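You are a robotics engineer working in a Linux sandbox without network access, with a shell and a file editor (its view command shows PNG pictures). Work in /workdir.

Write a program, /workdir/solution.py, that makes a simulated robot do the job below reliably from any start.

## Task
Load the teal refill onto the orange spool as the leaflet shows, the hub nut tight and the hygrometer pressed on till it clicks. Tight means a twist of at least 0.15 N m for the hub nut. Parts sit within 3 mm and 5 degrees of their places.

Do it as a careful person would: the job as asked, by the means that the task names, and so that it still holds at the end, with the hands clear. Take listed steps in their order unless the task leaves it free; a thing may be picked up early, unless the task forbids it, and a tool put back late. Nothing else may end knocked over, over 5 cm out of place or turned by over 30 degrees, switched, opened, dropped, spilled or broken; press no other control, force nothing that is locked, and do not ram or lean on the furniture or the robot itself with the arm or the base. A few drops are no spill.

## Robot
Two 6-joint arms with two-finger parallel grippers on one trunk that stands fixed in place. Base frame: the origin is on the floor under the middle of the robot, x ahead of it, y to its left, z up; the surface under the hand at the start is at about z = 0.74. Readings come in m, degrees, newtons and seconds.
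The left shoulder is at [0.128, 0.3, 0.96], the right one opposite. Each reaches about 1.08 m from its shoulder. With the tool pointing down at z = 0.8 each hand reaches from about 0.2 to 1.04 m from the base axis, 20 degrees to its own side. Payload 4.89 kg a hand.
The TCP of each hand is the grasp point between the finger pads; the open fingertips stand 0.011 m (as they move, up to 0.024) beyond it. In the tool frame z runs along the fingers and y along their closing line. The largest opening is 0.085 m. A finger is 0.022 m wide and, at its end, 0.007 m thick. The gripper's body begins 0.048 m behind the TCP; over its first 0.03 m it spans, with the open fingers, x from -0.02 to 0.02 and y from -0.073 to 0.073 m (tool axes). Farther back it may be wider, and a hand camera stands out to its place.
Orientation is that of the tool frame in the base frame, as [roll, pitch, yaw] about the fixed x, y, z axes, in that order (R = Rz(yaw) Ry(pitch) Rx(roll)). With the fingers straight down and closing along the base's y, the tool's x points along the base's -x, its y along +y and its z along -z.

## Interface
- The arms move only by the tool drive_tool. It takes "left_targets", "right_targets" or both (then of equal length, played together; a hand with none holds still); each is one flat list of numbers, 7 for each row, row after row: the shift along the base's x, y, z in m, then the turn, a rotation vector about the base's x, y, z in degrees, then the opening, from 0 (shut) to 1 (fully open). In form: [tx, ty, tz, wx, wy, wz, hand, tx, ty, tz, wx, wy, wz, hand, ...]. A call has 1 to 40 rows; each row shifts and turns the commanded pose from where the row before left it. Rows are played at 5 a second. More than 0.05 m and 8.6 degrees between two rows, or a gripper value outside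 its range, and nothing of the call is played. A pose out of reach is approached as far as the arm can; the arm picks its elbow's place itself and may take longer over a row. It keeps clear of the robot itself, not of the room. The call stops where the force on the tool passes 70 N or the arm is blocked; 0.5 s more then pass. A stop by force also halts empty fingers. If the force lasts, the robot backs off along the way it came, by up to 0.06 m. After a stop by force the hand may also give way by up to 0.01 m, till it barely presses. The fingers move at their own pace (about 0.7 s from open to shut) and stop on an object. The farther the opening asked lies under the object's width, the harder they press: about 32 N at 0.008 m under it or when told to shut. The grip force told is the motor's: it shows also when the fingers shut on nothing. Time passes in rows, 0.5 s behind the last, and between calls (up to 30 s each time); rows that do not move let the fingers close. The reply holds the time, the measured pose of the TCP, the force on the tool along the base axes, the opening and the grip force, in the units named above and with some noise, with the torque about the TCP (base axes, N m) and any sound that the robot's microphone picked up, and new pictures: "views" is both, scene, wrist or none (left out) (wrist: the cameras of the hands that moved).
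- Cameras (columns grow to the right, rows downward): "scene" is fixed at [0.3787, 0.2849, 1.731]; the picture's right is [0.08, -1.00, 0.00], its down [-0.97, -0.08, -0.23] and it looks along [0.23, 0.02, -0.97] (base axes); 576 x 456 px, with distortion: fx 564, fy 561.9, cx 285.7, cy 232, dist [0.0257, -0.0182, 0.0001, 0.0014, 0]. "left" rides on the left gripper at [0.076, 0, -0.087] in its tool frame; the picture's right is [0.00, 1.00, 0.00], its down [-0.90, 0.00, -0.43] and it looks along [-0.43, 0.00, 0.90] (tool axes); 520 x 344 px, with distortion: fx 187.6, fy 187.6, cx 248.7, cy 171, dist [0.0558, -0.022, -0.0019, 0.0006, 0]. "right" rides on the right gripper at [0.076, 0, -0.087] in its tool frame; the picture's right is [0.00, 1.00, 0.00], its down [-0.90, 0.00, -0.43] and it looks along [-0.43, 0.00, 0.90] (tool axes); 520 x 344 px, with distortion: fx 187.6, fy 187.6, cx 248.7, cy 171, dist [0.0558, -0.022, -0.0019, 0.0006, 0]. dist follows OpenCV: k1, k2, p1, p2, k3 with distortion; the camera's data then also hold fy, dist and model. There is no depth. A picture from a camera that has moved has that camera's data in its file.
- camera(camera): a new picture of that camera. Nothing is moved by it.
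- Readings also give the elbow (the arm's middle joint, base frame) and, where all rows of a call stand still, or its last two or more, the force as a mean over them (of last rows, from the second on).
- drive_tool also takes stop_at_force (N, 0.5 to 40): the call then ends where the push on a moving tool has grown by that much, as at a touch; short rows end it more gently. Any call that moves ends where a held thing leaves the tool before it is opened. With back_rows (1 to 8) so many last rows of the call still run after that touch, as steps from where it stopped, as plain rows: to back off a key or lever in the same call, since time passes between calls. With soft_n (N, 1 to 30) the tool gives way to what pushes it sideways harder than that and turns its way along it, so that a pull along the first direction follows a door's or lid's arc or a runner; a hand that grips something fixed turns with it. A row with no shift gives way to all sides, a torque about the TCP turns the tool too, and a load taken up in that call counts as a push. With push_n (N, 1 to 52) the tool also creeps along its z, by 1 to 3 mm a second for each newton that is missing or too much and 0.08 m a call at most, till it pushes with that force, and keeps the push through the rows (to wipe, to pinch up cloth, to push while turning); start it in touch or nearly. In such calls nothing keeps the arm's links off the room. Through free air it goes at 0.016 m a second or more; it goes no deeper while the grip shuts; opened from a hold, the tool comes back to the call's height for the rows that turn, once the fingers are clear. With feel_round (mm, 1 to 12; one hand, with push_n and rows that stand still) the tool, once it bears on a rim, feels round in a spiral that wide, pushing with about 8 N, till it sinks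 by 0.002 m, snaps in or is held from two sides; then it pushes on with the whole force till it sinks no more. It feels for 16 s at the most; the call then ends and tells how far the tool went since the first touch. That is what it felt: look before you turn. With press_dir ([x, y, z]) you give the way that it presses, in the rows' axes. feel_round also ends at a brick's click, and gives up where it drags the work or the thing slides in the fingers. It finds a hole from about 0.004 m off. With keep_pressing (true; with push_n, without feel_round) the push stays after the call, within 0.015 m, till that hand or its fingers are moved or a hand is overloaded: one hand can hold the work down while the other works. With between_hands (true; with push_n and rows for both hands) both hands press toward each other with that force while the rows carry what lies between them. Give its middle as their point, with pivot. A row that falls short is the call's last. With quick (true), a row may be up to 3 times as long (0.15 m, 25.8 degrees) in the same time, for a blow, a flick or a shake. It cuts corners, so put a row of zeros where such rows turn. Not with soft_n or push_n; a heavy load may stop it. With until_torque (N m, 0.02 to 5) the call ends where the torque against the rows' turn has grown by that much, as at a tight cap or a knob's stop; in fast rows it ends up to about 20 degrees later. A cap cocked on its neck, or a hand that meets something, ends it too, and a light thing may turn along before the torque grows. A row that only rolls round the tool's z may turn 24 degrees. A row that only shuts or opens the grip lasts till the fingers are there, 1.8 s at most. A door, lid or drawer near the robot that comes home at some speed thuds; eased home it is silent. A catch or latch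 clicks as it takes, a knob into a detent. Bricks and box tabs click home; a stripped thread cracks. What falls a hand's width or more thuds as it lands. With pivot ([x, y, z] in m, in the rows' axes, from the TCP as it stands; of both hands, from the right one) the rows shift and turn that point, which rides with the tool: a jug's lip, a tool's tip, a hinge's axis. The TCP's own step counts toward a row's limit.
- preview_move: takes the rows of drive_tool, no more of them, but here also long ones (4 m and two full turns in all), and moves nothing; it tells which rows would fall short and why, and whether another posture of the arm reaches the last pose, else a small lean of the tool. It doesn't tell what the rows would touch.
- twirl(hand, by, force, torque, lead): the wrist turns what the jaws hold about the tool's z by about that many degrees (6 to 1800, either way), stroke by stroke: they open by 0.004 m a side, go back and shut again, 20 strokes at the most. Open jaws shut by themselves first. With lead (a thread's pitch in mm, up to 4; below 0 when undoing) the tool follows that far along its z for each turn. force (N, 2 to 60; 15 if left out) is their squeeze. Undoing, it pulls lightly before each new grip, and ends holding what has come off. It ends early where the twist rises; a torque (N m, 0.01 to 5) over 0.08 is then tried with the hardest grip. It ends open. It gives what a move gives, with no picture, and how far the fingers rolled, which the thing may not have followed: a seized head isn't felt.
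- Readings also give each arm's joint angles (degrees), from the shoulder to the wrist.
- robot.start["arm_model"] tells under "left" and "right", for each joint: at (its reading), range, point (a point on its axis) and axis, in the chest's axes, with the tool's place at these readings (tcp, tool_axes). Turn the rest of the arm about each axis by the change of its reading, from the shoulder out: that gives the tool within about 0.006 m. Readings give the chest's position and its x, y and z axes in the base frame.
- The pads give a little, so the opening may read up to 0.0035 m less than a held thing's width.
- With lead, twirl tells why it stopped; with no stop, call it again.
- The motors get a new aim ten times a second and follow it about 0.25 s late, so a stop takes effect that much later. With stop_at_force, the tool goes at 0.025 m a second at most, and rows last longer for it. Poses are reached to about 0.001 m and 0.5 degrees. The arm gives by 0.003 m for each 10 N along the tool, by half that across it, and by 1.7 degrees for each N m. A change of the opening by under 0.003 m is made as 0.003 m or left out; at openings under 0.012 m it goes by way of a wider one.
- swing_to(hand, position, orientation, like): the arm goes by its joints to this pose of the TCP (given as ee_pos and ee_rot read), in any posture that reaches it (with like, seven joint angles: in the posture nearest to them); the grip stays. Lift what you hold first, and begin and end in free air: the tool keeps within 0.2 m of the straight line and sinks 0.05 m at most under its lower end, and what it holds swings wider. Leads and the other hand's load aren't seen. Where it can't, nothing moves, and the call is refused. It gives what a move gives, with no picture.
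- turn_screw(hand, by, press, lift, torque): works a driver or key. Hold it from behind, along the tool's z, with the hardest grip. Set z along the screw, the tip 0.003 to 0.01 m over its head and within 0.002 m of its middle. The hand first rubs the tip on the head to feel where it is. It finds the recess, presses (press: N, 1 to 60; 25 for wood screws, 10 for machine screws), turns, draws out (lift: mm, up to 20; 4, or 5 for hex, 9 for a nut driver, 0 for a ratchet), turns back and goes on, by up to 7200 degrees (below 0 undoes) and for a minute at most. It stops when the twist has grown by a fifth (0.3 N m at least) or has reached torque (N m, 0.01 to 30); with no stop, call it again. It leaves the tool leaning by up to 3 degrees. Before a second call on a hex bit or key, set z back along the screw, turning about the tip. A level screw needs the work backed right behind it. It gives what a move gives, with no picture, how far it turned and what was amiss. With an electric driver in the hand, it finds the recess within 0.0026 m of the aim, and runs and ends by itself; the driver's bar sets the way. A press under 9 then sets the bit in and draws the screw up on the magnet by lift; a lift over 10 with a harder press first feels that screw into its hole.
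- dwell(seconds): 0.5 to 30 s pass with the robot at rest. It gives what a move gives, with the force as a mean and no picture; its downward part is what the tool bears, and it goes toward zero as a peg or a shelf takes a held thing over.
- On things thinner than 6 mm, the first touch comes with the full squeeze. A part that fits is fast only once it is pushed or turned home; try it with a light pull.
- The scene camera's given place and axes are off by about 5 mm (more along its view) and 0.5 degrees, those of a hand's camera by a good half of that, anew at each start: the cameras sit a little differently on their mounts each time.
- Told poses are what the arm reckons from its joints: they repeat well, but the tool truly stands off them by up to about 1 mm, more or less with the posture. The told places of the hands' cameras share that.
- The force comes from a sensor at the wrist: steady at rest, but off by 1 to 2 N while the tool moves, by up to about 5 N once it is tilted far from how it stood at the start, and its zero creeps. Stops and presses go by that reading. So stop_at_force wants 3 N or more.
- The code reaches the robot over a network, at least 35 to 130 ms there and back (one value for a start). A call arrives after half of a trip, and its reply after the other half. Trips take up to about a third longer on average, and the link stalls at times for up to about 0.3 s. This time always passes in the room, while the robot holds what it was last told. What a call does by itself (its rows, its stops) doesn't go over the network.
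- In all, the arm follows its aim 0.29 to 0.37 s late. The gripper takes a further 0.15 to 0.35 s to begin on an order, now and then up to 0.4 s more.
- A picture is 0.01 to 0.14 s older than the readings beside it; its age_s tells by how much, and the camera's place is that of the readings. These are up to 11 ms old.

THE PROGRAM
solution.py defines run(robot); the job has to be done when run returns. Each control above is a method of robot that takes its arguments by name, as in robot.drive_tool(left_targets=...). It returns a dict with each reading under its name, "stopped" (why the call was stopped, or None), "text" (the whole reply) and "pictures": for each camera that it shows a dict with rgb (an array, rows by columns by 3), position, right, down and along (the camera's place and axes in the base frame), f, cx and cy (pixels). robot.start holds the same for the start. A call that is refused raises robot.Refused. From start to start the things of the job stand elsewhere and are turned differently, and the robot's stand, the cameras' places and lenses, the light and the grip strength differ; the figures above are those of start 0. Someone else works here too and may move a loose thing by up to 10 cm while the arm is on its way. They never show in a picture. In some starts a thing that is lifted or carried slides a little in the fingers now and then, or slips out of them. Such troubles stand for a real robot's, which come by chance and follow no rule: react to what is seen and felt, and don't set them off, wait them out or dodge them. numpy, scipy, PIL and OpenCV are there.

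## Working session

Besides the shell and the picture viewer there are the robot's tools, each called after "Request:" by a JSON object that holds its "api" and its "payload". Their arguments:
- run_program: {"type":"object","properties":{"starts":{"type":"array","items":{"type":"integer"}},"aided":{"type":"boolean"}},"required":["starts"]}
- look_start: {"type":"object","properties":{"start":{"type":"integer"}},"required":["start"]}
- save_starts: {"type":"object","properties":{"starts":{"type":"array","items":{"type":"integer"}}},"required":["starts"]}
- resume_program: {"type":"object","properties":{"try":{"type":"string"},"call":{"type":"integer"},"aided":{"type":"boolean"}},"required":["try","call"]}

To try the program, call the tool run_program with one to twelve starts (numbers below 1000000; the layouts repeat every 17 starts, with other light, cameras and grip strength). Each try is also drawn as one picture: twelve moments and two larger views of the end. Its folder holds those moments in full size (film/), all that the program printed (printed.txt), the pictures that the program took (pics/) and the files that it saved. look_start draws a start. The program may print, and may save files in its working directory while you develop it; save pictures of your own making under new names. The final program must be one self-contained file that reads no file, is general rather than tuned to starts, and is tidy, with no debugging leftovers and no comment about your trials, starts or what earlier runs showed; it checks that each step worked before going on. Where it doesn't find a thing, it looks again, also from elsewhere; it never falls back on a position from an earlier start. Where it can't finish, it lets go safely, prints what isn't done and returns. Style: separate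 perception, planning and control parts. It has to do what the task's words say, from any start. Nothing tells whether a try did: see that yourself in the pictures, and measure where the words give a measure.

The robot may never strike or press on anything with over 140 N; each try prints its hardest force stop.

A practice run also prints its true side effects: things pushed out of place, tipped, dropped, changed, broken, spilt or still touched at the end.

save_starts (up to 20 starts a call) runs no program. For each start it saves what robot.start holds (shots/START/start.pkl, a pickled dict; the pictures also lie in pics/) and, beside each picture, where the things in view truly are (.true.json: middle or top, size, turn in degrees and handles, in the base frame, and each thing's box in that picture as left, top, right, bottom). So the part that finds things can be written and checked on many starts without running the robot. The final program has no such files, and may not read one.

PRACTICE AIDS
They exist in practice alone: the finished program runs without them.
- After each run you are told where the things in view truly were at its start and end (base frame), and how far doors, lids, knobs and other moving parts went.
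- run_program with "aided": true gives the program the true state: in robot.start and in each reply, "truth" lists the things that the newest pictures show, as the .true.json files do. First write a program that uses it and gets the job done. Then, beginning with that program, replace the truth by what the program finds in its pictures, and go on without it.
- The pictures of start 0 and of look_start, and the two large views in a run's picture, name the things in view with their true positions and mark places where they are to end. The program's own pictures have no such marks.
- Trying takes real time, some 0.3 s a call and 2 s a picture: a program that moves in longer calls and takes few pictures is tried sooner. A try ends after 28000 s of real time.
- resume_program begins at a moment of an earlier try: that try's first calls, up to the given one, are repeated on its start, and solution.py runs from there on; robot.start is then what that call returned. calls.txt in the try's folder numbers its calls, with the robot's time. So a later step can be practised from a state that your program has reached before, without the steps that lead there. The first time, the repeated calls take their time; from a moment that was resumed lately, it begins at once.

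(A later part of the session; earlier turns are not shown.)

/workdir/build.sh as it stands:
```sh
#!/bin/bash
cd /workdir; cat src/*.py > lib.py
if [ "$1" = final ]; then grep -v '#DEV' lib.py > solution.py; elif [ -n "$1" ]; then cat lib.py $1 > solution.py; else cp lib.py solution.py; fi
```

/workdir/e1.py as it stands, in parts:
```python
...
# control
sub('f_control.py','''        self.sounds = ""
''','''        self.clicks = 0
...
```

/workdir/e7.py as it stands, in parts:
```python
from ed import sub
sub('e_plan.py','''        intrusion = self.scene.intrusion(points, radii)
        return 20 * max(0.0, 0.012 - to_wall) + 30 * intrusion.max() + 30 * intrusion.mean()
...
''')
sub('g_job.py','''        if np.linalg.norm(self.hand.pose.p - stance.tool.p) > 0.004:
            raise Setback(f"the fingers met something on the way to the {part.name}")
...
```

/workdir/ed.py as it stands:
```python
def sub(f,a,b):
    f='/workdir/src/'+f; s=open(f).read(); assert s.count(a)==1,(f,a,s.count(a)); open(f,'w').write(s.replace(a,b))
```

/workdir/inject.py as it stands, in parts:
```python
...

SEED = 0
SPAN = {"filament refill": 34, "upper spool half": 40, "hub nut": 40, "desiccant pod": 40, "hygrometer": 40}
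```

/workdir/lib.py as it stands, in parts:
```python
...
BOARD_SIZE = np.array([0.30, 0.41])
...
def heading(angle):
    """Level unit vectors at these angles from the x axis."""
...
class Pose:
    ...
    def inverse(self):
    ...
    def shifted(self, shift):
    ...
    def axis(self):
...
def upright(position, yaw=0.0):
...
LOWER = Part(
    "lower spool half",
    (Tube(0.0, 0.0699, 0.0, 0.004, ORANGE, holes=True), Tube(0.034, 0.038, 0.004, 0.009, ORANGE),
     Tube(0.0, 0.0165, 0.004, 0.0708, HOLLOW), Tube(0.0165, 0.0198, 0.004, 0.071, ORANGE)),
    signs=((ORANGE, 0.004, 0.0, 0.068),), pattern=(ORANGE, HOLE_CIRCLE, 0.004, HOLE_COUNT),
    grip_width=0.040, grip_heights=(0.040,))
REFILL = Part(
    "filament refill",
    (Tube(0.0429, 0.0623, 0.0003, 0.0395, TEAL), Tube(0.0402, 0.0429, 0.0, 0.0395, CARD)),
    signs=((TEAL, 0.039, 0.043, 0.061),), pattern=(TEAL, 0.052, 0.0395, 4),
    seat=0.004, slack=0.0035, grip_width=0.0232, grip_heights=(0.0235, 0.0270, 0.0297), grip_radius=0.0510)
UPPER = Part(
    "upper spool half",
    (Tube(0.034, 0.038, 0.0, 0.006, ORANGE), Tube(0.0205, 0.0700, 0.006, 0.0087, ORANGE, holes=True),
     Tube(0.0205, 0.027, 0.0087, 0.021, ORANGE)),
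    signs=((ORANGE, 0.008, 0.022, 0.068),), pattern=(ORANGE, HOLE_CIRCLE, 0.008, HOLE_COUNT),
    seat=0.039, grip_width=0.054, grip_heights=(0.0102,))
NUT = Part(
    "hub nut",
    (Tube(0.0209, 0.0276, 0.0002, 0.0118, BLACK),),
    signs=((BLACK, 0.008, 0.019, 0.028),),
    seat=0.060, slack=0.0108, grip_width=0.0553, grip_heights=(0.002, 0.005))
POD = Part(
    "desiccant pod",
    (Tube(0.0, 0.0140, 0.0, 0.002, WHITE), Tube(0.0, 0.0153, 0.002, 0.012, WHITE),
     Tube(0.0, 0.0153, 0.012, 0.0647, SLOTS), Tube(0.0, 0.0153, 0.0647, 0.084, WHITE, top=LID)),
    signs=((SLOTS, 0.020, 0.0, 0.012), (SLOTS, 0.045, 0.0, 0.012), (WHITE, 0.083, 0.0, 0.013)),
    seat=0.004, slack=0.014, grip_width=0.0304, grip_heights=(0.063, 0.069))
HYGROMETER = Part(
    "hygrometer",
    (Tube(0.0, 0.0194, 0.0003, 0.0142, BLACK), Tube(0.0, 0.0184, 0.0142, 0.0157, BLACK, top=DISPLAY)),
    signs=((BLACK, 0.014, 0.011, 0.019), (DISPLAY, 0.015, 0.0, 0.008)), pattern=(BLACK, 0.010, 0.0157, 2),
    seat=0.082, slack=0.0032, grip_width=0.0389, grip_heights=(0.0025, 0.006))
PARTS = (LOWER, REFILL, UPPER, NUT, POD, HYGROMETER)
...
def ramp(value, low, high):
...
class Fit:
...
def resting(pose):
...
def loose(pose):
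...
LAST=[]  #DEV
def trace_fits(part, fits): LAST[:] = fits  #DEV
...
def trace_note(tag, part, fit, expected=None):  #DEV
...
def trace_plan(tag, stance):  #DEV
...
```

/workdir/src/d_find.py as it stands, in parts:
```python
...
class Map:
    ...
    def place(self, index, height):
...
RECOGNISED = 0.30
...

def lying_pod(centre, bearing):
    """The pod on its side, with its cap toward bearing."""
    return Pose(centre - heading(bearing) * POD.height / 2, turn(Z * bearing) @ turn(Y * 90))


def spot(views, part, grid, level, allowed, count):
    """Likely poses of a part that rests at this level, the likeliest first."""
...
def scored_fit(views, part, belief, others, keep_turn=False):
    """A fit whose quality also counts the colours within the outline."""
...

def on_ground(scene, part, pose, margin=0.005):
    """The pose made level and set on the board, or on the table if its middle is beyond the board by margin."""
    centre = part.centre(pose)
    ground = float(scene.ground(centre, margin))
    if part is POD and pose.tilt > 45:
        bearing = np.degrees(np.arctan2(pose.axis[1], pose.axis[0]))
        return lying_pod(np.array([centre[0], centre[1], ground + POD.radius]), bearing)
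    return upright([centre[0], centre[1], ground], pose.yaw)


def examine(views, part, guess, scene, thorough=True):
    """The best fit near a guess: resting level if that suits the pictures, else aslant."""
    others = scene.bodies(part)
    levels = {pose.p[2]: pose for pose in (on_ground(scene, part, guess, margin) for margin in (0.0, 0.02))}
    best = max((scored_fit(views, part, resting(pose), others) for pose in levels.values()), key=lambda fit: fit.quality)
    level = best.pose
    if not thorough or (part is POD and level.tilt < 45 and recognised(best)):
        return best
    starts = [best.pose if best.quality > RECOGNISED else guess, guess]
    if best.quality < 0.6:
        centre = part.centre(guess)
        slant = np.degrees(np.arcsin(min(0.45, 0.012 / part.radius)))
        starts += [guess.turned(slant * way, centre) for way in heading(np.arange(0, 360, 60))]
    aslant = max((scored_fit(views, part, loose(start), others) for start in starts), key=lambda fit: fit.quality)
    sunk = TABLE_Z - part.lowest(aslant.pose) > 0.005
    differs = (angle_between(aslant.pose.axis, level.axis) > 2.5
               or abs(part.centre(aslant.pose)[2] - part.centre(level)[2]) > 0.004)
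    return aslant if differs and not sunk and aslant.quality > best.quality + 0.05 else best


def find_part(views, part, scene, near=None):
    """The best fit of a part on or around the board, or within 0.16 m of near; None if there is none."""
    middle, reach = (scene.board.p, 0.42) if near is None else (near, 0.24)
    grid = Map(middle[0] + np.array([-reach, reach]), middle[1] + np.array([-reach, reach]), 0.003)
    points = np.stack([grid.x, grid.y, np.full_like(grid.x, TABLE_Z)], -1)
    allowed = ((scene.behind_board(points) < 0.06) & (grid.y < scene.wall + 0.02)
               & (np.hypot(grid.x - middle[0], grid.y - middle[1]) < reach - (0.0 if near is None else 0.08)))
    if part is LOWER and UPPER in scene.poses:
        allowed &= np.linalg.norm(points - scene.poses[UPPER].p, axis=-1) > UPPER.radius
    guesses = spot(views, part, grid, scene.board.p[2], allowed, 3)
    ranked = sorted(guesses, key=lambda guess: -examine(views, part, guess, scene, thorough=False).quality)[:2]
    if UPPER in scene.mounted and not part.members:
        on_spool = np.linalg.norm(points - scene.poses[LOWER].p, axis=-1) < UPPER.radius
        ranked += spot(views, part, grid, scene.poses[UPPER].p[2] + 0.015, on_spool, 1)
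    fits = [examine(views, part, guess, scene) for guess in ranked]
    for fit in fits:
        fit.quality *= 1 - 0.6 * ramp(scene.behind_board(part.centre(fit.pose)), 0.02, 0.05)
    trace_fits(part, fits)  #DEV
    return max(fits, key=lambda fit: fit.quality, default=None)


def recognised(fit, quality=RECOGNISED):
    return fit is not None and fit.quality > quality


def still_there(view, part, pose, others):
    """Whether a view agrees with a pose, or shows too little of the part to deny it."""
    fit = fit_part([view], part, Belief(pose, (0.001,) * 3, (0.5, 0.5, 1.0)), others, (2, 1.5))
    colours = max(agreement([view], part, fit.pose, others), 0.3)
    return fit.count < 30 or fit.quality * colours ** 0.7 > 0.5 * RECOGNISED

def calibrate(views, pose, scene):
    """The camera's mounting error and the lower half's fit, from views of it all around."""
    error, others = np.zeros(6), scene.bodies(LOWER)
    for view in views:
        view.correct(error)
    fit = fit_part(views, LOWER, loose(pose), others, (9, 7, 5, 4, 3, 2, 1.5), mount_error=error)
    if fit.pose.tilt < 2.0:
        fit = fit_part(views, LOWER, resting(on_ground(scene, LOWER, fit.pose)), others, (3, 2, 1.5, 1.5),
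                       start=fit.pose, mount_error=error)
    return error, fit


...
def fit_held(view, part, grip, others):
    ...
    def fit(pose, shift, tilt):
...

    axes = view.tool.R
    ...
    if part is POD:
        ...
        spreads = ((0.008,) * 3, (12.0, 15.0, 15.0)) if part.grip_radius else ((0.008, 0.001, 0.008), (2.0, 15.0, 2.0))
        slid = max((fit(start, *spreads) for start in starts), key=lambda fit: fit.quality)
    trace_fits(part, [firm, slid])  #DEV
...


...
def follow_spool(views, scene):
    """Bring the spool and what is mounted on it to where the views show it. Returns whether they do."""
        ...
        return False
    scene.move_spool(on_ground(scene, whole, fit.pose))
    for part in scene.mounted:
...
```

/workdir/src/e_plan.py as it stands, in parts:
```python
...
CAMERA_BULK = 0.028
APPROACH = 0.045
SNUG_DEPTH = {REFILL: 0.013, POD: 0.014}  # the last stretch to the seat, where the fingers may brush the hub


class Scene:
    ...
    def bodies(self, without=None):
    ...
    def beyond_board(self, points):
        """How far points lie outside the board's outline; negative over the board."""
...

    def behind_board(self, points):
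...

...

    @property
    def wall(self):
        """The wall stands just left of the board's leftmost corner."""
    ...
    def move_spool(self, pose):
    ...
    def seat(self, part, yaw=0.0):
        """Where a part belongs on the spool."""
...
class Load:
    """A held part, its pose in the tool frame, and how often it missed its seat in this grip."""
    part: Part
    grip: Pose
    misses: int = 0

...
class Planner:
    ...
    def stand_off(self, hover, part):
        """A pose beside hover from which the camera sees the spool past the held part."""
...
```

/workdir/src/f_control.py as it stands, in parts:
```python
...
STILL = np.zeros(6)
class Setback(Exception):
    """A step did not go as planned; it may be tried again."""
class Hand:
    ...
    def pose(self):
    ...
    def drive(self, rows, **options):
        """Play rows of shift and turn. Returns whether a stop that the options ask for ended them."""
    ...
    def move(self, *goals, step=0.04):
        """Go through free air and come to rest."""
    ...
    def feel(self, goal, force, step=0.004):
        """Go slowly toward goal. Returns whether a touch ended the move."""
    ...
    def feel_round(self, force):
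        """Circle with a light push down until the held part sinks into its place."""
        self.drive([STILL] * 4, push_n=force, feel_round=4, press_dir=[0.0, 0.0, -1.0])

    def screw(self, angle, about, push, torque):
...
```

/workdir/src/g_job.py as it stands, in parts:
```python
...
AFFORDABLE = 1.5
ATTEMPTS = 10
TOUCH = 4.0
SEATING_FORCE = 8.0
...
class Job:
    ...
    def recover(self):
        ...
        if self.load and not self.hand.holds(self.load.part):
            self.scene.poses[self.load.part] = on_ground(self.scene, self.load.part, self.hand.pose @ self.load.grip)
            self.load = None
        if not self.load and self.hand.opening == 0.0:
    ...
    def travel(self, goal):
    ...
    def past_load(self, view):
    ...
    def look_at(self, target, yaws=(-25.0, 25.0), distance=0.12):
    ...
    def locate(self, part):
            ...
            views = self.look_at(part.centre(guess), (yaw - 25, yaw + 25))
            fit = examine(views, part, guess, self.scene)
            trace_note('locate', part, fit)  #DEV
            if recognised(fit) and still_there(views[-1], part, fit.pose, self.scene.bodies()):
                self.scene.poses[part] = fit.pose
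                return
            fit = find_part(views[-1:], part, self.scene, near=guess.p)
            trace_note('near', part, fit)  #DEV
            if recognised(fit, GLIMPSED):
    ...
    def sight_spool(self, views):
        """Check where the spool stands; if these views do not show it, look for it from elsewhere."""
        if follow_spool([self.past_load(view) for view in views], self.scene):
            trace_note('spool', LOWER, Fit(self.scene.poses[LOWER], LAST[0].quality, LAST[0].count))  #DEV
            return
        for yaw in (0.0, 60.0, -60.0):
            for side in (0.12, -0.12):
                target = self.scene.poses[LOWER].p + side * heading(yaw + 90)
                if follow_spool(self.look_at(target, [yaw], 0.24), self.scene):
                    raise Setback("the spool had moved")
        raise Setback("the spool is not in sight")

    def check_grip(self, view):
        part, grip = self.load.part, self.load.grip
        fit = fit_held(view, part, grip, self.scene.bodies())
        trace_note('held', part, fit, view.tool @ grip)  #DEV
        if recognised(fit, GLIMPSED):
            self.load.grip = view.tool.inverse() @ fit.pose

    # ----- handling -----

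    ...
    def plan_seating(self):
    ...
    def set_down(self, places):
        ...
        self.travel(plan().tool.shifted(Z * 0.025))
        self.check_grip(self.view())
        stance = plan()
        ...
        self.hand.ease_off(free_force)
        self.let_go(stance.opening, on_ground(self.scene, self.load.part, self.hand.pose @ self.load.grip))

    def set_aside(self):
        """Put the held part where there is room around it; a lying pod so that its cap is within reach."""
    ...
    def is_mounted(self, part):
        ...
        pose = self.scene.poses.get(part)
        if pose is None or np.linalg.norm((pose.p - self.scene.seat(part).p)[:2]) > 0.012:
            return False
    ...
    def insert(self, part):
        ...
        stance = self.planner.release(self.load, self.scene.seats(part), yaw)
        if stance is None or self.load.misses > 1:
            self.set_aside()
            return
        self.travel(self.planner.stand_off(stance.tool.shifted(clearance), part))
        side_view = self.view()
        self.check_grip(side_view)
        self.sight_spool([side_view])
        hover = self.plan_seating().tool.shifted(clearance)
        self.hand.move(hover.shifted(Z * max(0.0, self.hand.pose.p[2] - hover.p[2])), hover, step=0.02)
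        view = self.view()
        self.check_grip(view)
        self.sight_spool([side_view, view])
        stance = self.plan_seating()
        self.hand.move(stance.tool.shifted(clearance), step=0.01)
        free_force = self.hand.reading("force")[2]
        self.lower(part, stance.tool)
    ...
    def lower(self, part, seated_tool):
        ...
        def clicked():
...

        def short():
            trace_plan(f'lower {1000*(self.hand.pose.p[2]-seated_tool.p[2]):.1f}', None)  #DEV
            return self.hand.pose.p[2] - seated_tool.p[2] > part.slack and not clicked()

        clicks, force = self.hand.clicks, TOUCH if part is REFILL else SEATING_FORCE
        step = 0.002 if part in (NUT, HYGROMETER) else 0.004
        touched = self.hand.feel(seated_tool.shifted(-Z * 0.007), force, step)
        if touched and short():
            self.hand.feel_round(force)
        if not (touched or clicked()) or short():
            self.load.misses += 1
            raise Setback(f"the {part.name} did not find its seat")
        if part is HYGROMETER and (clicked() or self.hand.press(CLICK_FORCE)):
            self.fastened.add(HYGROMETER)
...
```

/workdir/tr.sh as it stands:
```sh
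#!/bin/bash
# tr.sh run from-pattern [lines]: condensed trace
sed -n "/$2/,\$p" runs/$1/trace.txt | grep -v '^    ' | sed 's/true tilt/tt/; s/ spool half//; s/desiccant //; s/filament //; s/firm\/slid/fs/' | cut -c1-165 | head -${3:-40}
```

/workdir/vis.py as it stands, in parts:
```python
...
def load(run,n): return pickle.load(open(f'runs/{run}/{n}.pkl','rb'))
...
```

```bash
cd /workdir && ./tr.sh 020_start57 "note" 9; ./tr.sh 020_start54 "DROP upper" 8; ./tr.sh 020_start64 "DROP hub" 22; ./tr.sh 020_start56 "DROP hub" 14
```

```text
[5] note upper q0.65 n790 c[0.6198 0.5834 0.7655] tilt 0.7 yaw -13 | ERR [-5.2 -1.6  6.5] tt 0 yaw -85.0
[5] note lower q0.52 n668 c[0.5014 0.3336 0.7849] tilt 0.0 yaw -13 | ERR [-4.6 -2.4  0.9] tt 0 yaw -85.0
[8] calibrate [ 1.13 -0.77  4.72 -0.65 -0.   -0.01] lower q0.75 n1155 c[0.5054 0.3362 0.7845] tilt 0.0 yaw -13 | ERR [-0.6  0.2  0.5] tt 0 yaw -85.0
[8] note refill q0.44 n550 c[0.4284 0.4945 0.769 ] tilt 0.0 yaw -17 | ERR [-0.6  0.5  0. ] tt 0 yaw -107.0
[8] note hub nut q0.65 n295 c[0.6134 0.4526 0.7551] tilt 0.0 yaw -0 | ERR [-1.6  0.6  0.1] tt 0 yaw -167.0
[8] note hygrometer q0.74 n219 c[0.6894 0.4147 0.757 ] tilt 0.0 yaw 87 | ERR [-0.6 -0.3  0. ] tt 0 yaw -93.0
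[8] note pod q0.63 n285 c[0.7032 0.3292 0.7911] tilt 0.0 yaw -0 | ERR [-1.8 -0.8  0.1] tt 0 yaw -32.0
[10] locate refill q0.56 n710 c[0.4282 0.4936 0.7687] tilt 0.0 yaw -17 | ERR [-0.8 -0.4 -0.3] tt 0 yaw -107.0
grasp [0.4255 0.5445 0.797 ] y3 l0 o0.047 c0.00
DROP upper
[33] seated upper q0.00 n11 c[0.426  0.2182 0.7594] tilt 0.1 yaw -38 vs exp [  1.5  -0.1 -39.1] 0.1 | ERR [  1.    0.2 -38.6] tt 0 yaw -2.0
[35] locate upper q0.57 n265 c[0.4248 0.2179 0.7872] tilt 14.1 yaw -38 | ERR [ -0.2  -0.1 -10.8] tt 0 yaw -2.0
grasp [0.426  0.2173 0.81  ] y-28 l1 o0.078 c0.29
[37] held upper q0.81 n404 c[0.4061 0.3314 0.8796] tilt 14.9 yaw -2 vs exp [-3.1 -0.3 11.1] 14.6 fs 0.20/0.81 | ERR [-0.9  0.4  0.6] tt 15 yaw 34.0
[37] spool lower q0.56 n250 c[0.4253 0.2183 0.7845] tilt 0.0 yaw -2 | ERR [0.3 0.3 0.5] tt 0 yaw -2.0
release [0.4278 0.2186 0.8166] y8 l0 o0.074 c0.00
[38] held upper q0.87 n392 c[0.4255 0.2185 0.8381] tilt 0.2 yaw -2 vs exp [-0.1  0.   0. ] 0.0 fs 0.87/0.87 | ERR [-0.5 -0.5  0.1] tt 0 yaw 34.0
DROP hub nut
[33] locate hub nut q0.20 n92 c[0.4999 0.2147 0.7542] tilt 18.8 yaw 143 | ERR [  1.9   3.7 -48.8] tt 0 yaw 118.0
[33] near hub nut q0.50 n158 c[0.4973 0.2117 0.8047] tilt 2.2 yaw 2 | ERR [-0.7  0.7  1.7] tt 0 yaw 118.0
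[35] locate hub nut q0.59 n251 c[0.4973 0.2112 0.8041] tilt 2.2 yaw 6 | ERR [-0.7  0.2  1.1] tt 0 yaw 118.0
grasp [0.4973 0.2106 0.8205] y16 l2 o0.079 c0.03
[37] held hub nut q0.59 n167 c[0.5017 0.2188 0.8624] tilt 0.4 yaw 123 vs exp [ 1.  -1.6 -0.2] 0.4 fs 0.59/0.72 | ERR [ 0.7 -2.2  2.4] tt 0 yaw -126.0
[37] spool lower q0.71 n262 c[0.5374 0.2554 0.7845] tilt 0.0 yaw 4 | ERR [-0.6 -0.6  0.5] tt 0 yaw 4.0
release [0.5366 0.2567 0.831 ] y134 l0 o0.075 c0.00
[38] held hub nut q0.60 n148 c[0.5316 0.2599 0.8305] tilt 7.0 yaw 123 vs exp [-5.   4.5 -4.1] 7.1 fs 0.45/0.60 | ERR [-4.4  2.9 -1.5] tt 1 yaw -126.0
[38] spool lower q0.66 n539 c[0.5374 0.2553 0.7845] tilt 0.0 yaw 3 | ERR [-0.6 -0.7  0.5] tt 0 yaw 4.0
release [0.5436 0.2506 0.8343] y134 l7 o0.075 c0.00
lower 5.6 
lower 5.6 
stroke -5 True T0.12 z 5.4 5.6 
[40] seated hub nut q0.24 n285 c[0.5517 0.2421 0.8167] tilt 0.1 yaw 34 vs exp [ 4.8 -5.1  1.8] 0.1 | ERR [-1.3  0.1 -5.3] tt 18 yaw -134.0
[42] locate hub nut q0.61 n252 c[0.5525 0.2413 0.8207] tilt 18.3 yaw 34 | ERR [-0.5 -0.7 -1.3] tt 18 yaw -134.0
grasp [0.5565 0.238  0.8362] y4 l18 o0.079 c0.08
[44] held hub nut q0.68 n165 c[0.507  0.2161 0.8658] tilt 2.0 yaw 156 vs exp [-0.8 -0.1  1.9] 2.3 fs 0.45/0.68 | ERR [-1.  -0.9  0.8] tt 2 yaw -8.0
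[44] spool lower q0.73 n273 c[0.5472 0.2461 0.7845] tilt 0.0 yaw 37 | ERR [-0.8 -0.9  0.5] tt 0 yaw 3.0
release [0.5479 0.2468 0.8297] y129 l2 o0.075 c0.00
[45] held hub nut q0.53 n153 c[0.5464 0.2461 0.8339] tilt 0.1 yaw 157 vs exp [-0.1  0.1 -0. ] 0.0 fs 0.53/0.59 | ERR [-1.6 -0.9  0.9] tt 0 yaw -7.0
[45] spool lower q0.71 n533 c[0.5471 0.246  0.7845] tilt 0.0 yaw 37 | ERR [-0.9 -1.   0.5] tt 0 yaw 3.0
DROP hub nut
[39] locate hub nut q0.00 n65 c[0.4931 0.2559 0.7549] tilt 0.0 yaw 117 | ERR [-52.9 -27.1 -62.1] tt 34 yaw 18.0
[39] near hub nut q0.69 n127 c[0.5454 0.2839 0.8182] tilt 36.8 yaw -9 | ERR [-0.6  0.9  1.2] tt 34 yaw 18.0
[41] locate hub nut q0.79 n254 c[0.5465 0.2833 0.8168] tilt 34.6 yaw -5 | ERR [ 0.5  0.3 -0.2] tt 34 yaw 18.0
grasp [0.5549 0.2795 0.8303] y-5 l35 o0.079 c0.15
[43] held hub nut q0.75 n171 c[0.4891 0.2589 0.8705] tilt 1.1 yaw 131 vs exp [-0.8 -1.   6.7] 1.4 fs 0.21/0.75 | ERR [-0.9 -1.1  0.5] tt 1 yaw 153.0
[43] spool lower q0.63 n301 c[0.5269 0.2918 0.7845] tilt 0.0 yaw -18 | ERR [-0.1 -0.2  0.5] tt 0 yaw -90.0
release 
release [0.5013 0.4347 0.7645] y132 l1 o0.075 c0.00
[44] held hub nut q0.50 n173 c[0.501  0.4334 0.7828] tilt 0.4 yaw 132 vs exp [-0.  -0.1  3.2] 0.5 fs 0.37/0.50 | ERR [ 0.  -1.6  0.8] tt 0 yaw 153.0
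release 
[46] locate hub nut q0.72 n274 c[0.5025 0.4319 0.7549] tilt 0.0 yaw 0 | ERR [ 0.5 -0.1 -0.1] tt 0 yaw 22.0
grasp [0.5025 0.4319 0.7713] y10 l0 o0.079 c0.02
[48] held hub nut q0.78 n171 c[0.4951 0.2526 0.8648] tilt 0.1 yaw 131 vs exp [-0.8 -0.8  0.1] 0.2 fs 0.78/0.79 | ERR [ 0.1 -1.4  0.8] tt 0 yaw 153.0
```

```bash
cd /workdir && cat > e8.py <<'E'
from ed import sub
# resting levels
sub('d_find.py','''def on_ground(scene, part, pose, margin=0.005):
    """The pose made level and set on the board, or on the table if its middle is beyond the board by margin."""
    centre = part.centre(pose)
    ground = float(scene.ground(centre, margin))
    if part is POD and pose.tilt > 45:
        bearing = np.degrees(np.arctan2(pose.axis[1], pose.axis[0]))
        return lying_pod(np.array([centre[0], centre[1], ground + POD.radius]), bearing)
    return upright([centre[0], centre[1], ground], pose.yaw)
''','''def settled(scene, part, pose, level=None):
    """The pose made level and set at a height; if none is given, on what is likeliest to bear it there."""
    x, y, _ = centre = part.centre(pose)
    level = scene.levels(part, centre)[0] if level is None else level
    if part is POD and pose.tilt > 45:
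        bearing = np.degrees(np.arctan2(pose.axis[1], pose.axis[0]))
        return lying_pod(np.array([x, y, level + POD.radius]), bearing)
    return upright([x, y, level], pose.yaw)
''')
sub('d_find.py','''    others = scene.bodies(part)
    levels = {pose.p[2]: pose for pose in (on_ground(scene, part, guess, margin) for margin in (0.0, 0.02))}
    best = max((scored_fit(views, part, resting(pose), others) for pose in levels.values()), key=lambda fit: fit.quality)
    level = best.pose
''','''    def best_fit(beliefs):
        fits = [scored_fit(views, part, belief, scene.bodies(part)) for belief in beliefs]
        return best_of([replace(fit, quality=fit.quality * scene.credibility(part.centre(fit.pose))) for fit in fits])

    best = best_fit(resting(settled(scene, part, guess, level)) for level in scene.levels(part, part.centre(guess)))
    level = best.pose
''')
sub('d_find.py','''    aslant = max((scored_fit(views, part, loose(start), others) for start in starts), key=lambda fit: fit.quality)
''','''    aslant = best_fit(map(loose, starts))
''')
sub('d_find.py','''    allowed = ((scene.behind_board(points) < 0.06) & (grid.y < scene.wall + 0.02)
''','''    allowed = ((scene.behind_board(points) < 0.06) & (scene.beyond_board(points) < 0.17) & (grid.y < scene.wall + 0.02)
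''')
sub('d_find.py','''    if UPPER in scene.mounted and not part.members:
        on_spool = np.linalg.norm(points - scene.poses[LOWER].p, axis=-1) < UPPER.radius
        ranked += spot(views, part, grid, scene.poses[UPPER].p[2] + 0.015, on_spool, 1)
    fits = [examine(views, part, guess, scene) for guess in ranked]
    for fit in fits:
        fit.quality *= 1 - 0.6 * ramp(scene.behind_board(part.centre(fit.pose)), 0.02, 0.05)
    trace_fits(part, fits)  #DEV
    return max(fits, key=lambda fit: fit.quality, default=None)
''','''    if scene.is_next(part):
        on_spool = np.linalg.norm(points - scene.poses[LOWER].p, axis=-1) < UPPER.radius
        ranked += [scene.seat(part), *spot(views, part, grid, scene.poses[LOWER].p[2] + NUT.seat, on_spool, 1)]
    fits = [examine(views, part, guess, scene) for guess in ranked]
    trace_fits(part, fits)  #DEV
    return best_of(fits)
''')
sub('d_find.py','''def recognised(fit, quality=RECOGNISED):
    return fit is not None and fit.quality > quality


''','')
sub('d_find.py','''def lying_pod(centre, bearing):''','''def recognised(fit, quality=RECOGNISED):
    return fit is not None and fit.quality > quality


def best_of(fits):
    return max(fits, key=lambda fit: fit.quality, default=None)


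def lying_pod(centre, bearing):''')
sub('d_find.py','slid = max((fit(start, *spreads) for start in starts), key=lambda fit: fit.quality)','slid = best_of(fit(start, *spreads) for start in starts)')
sub('d_find.py','resting(on_ground(scene, LOWER, fit.pose))','resting(settled(scene, LOWER, fit.pose))')
sub('d_find.py','scene.move_spool(on_ground(scene, whole, fit.pose))','scene.move_spool(settled(scene, whole, fit.pose))')
sub('e_plan.py','''    @property
    def wall(self):''','''    def is_next(self, part):
        return bool(self.mounted) and part in PARTS[len(self.mounted):][:1]

    def off_axis(self, point):
        return np.linalg.norm((point - self.poses[LOWER].p)[:2])

    def levels(self, part, centre):
        """Heights at which a part may rest with its middle over a point, the likeliest first."""
        if self.is_next(part) and self.off_axis(centre) < NEAR_SEAT:
            return [self.seat(part).p[2]]
        levels = [float(self.ground(centre, margin)) for margin in (0.005, 0.0, 0.02)]
        if self.is_next(part) and UPPER in self.mounted and self.off_axis(centre) < UPPER.radius:
            levels = [self.seat(UPPER).p[2] + UPPER.tubes[1].high]
        return list(dict.fromkeys(levels))

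    def credibility(self, point):
        """Lower behind and well right of the board, where leaflets and other things may pass for a part."""
        beside = (self.board.p - point) @ self.board.R[:, 1] - BOARD_SIZE[1] / 2
        return 1 - 0.6 * max(ramp(self.behind_board(point), 0.02, 0.05), ramp(beside, 0.075, 0.115))

    @property
    def wall(self):''')
sub('e_plan.py','''APPROACH = 0.045
''','''APPROACH = 0.045
NEAR_SEAT = 0.012
''')
sub('e_plan.py','''and how often it missed its seat in this grip."""
    part: Part
    grip: Pose
    misses: int = 0''','''and how often its mounting was tried in this grip."""
    part: Part
    grip: Pose
    tries: int = 0''')
sub('g_job.py','on_ground(self.scene, self.load.part, self.hand.pose @ self.load.grip)\n','settled(self.scene, self.load.part, self.hand.pose @ self.load.grip)\n')
sub('g_job.py','on_ground(self.scene, self.load.part, self.hand.pose @ self.load.grip))','settled(self.scene, self.load.part, self.hand.pose @ self.load.grip))')
sub('g_job.py','''        if pose is None or np.linalg.norm((pose.p - self.scene.seat(part).p)[:2]) > 0.012:''','''        if pose is None or self.scene.off_axis(pose.p) > NEAR_SEAT:''')
sub('g_job.py','''            fit = examine(views, part, guess, self.scene)
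            trace_note('locate', part, fit)  #DEV
''','''            fit = examine(views, part, guess, self.scene)
            trace_note('locate', part, fit)  #DEV
            if recognised(fit) and fit.pose.tilt > 2.0:  # a slant is only told well by views from all around
                views += self.look_at(part.centre(fit.pose), (-85.0, 85.0))
                fit = examine(views, part, fit.pose, self.scene)
                trace_note('locate', part, fit)  #DEV
''')
sub('g_job.py','''        """Check where the spool stands; if these views do not show it, look for it from elsewhere."""
        if follow_spool([self.past_load(view) for view in views], self.scene):
            trace_note('spool', LOWER, Fit(self.scene.poses[LOWER], LAST[0].quality, LAST[0].count))  #DEV
            return
        for yaw in (0.0, 60.0, -60.0):
            for side in (0.12, -0.12):
                target = self.scene.poses[LOWER].p + side * heading(yaw + 90)
                if follow_spool(self.look_at(target, [yaw], 0.24), self.scene):
                    raise Setback("the spool had moved")
        raise Setback("the spool is not in sight")
''','''        """Check where the spool stands, if need be from elsewhere. Returns the views that show it."""
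        elsewhere = itertools.product((0.0, 60.0, -60.0), (0.12, -0.12))
        while not follow_spool(views, self.scene):
            yaw, side = next(elsewhere, (None, None))
            if yaw is None:
                raise Setback("the spool is not in sight")
            views = self.look_at(self.scene.poses[LOWER].p + side * heading(yaw + 90), [yaw], 0.24)
        trace_note('spool', LOWER, Fit(self.scene.poses[LOWER], LAST[0].quality, LAST[0].count))  #DEV
        return views
''')
sub('g_job.py','''        if stance is None or self.load.misses > 1:
            self.set_aside()
            return
        self.travel(self.planner.stand_off(stance.tool.shifted(clearance), part))
        side_view = self.view()
        self.check_grip(side_view)
        self.sight_spool([side_view])
        hover = self.plan_seating().tool.shifted(clearance)
        self.hand.move(hover.shifted(Z * max(0.0, self.hand.pose.p[2] - hover.p[2])), hover, step=0.02)
        view = self.view()
        self.check_grip(view)
        self.sight_spool([side_view, view])
''','''        self.load.tries += 1
        if stance is None or self.load.tries > 2:
            self.set_aside()
            return
        self.travel(self.planner.stand_off(stance.tool.shifted(clearance), part))
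        views = self.sight_spool([self.check_grip()])
        self.travel(self.plan_seating().tool.shifted(clearance))
        if not follow_spool([*views, self.check_grip()], self.scene):
            raise Setback("the spool has moved")
        trace_note('spool', LOWER, Fit(self.scene.poses[LOWER], LAST[0].quality, LAST[0].count))  #DEV
''')
sub('g_job.py','''        self.hand.move(stance.tool.shifted(clearance), step=0.01)
''','''        self.hand.move(stance.tool.shifted(clearance), step=0.01)
''')
sub('g_job.py','''    def check_grip(self, view):
        part, grip = self.load.part, self.load.grip
''','''    def check_grip(self):
        """See how the load sits in the fingers. Returns the view of what lies beyond it."""
        part, grip, view = self.load.part, self.load.grip, self.view()
''')
sub('g_job.py','''            self.load.grip = view.tool.inverse() @ fit.pose
''','''            self.load.grip = view.tool.inverse() @ fit.pose
        return self.past_load(view)
''')
sub('g_job.py','self.check_grip(self.view())','self.check_grip()')
sub('g_job.py','''        def short():
            trace_plan(f'lower {1000*(self.hand.pose.p[2]-seated_tool.p[2]):.1f}', None)  #DEV
            return self.hand.pose.p[2] - seated_tool.p[2] > part.slack and not clicked()

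        clicks, force = self.hand.clicks, TOUCH if part is REFILL else SEATING_FORCE
        step = 0.002 if part in (NUT, HYGROMETER) else 0.004
        touched = self.hand.feel(seated_tool.shifted(-Z * 0.007), force, step)
        if touched and short():
            self.hand.feel_round(force)
        if not (touched or clicked()) or short():
            self.load.misses += 1
            raise Setback(f"the {part.name} did not find its seat")
''','''        def shortfall():
            trace_plan(f'lower {1000*(self.hand.pose.p[2]-seated_tool.p[2]):.1f}', None)  #DEV
            return self.hand.pose.p[2] - seated_tool.p[2] - part.slack

        clicks, force = self.hand.clicks, TOUCH if part is REFILL else SEATING_FORCE
        step = 0.002 if part in (NUT, HYGROMETER) else 0.004
        seated = self.hand.feel(seated_tool.shifted(-Z * 0.007), force, step)
        if seated and not clicked() and shortfall() > 0:
            sank = self.hand.feel_round(force) > 0.0025
            seated = shortfall() < 0.002 * sank
        if not (seated or clicked()):
            raise Setback(f"the {part.name} did not find its seat")
''')
sub('f_control.py','''        """Circle with a light push down until the held part sinks into its place."""
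        self.drive([STILL] * 4, push_n=force, feel_round=4, press_dir=[0.0, 0.0, -1.0])
''','''        """Circle with a light push down until the held part sinks into its place. Returns how far it sank."""
        height = self.pose.p[2]
        self.drive([STILL] * 4, push_n=force, feel_round=4, press_dir=[0.0, 0.0, -1.0])
        return height - self.pose.p[2]
''')
sub('g_job.py','ATTEMPTS = 10','ATTEMPTS = 14')
E
python e8.py && grep -n "on_ground\|misses" src/*.py; ./build.sh && python -c "import lib"; sed -n '/    def route/,$p' src/e_plan.py
```

```text
src/c_fit.py:12:    """Distance at which each ray meets a tube (inf where it misses), and the material there."""
    def route(self, start, goal, width, load=None):
        """Corners of a way that rises, crosses above all parts and ends over goal."""
        level = max(CARRY_HEIGHT + t.p[2] - lowest_point(t, width, load)
                    for t in [start, *tool_path(start, goal, 1.0, 15.0)])
        ends = [t.shifted(Z * max(0.0, level - t.p[2])) for t in (start, goal)]
        allowed = max(self.room_cost(t, width) for t in ends) + 0.1
        if all(self.room_cost(t, width) <= allowed for t in tool_path(*ends, 0.04, 20.0)):
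            return ends
        return [ends[0], self.home(ends[0]), self.home(ends[1]), ends[1]]
```

```bash
cd /workdir && cat > e9.py <<'E'
from ed import sub
sub('g_job.py','''        if not follow_spool([*views, self.check_grip()], self.scene):
            raise Setback("the spool has moved")
        trace_note('spool', LOWER, Fit(self.scene.poses[LOWER], LAST[0].quality, LAST[0].count))  #DEV
        stance = self.plan_seating()
''','''        seen = follow_spool([*views, self.check_grip()], self.scene)
        seen and trace_note('spool', LOWER, Fit(self.scene.poses[LOWER], LAST[0].quality, LAST[0].count))  #DEV
        stance = self.plan_seating()
        if not seen or np.linalg.norm(stance.tool.p + clearance - self.hand.pose.p) > 0.02:
            raise Setback(f"the spool or the {part.name} has shifted")
''')
E
python e9.py && sed -i 's/^SEED = 0/SEED = 1/; s/^SPAN = .*/SPAN = {"filament refill": 30, "upper spool half": 28, "hub nut": 30, "desiccant pod": 22, "hygrometer": 22}/' inject.py && ./build.sh inject.py && python -c "import solution"
```

```text
(no output)
```

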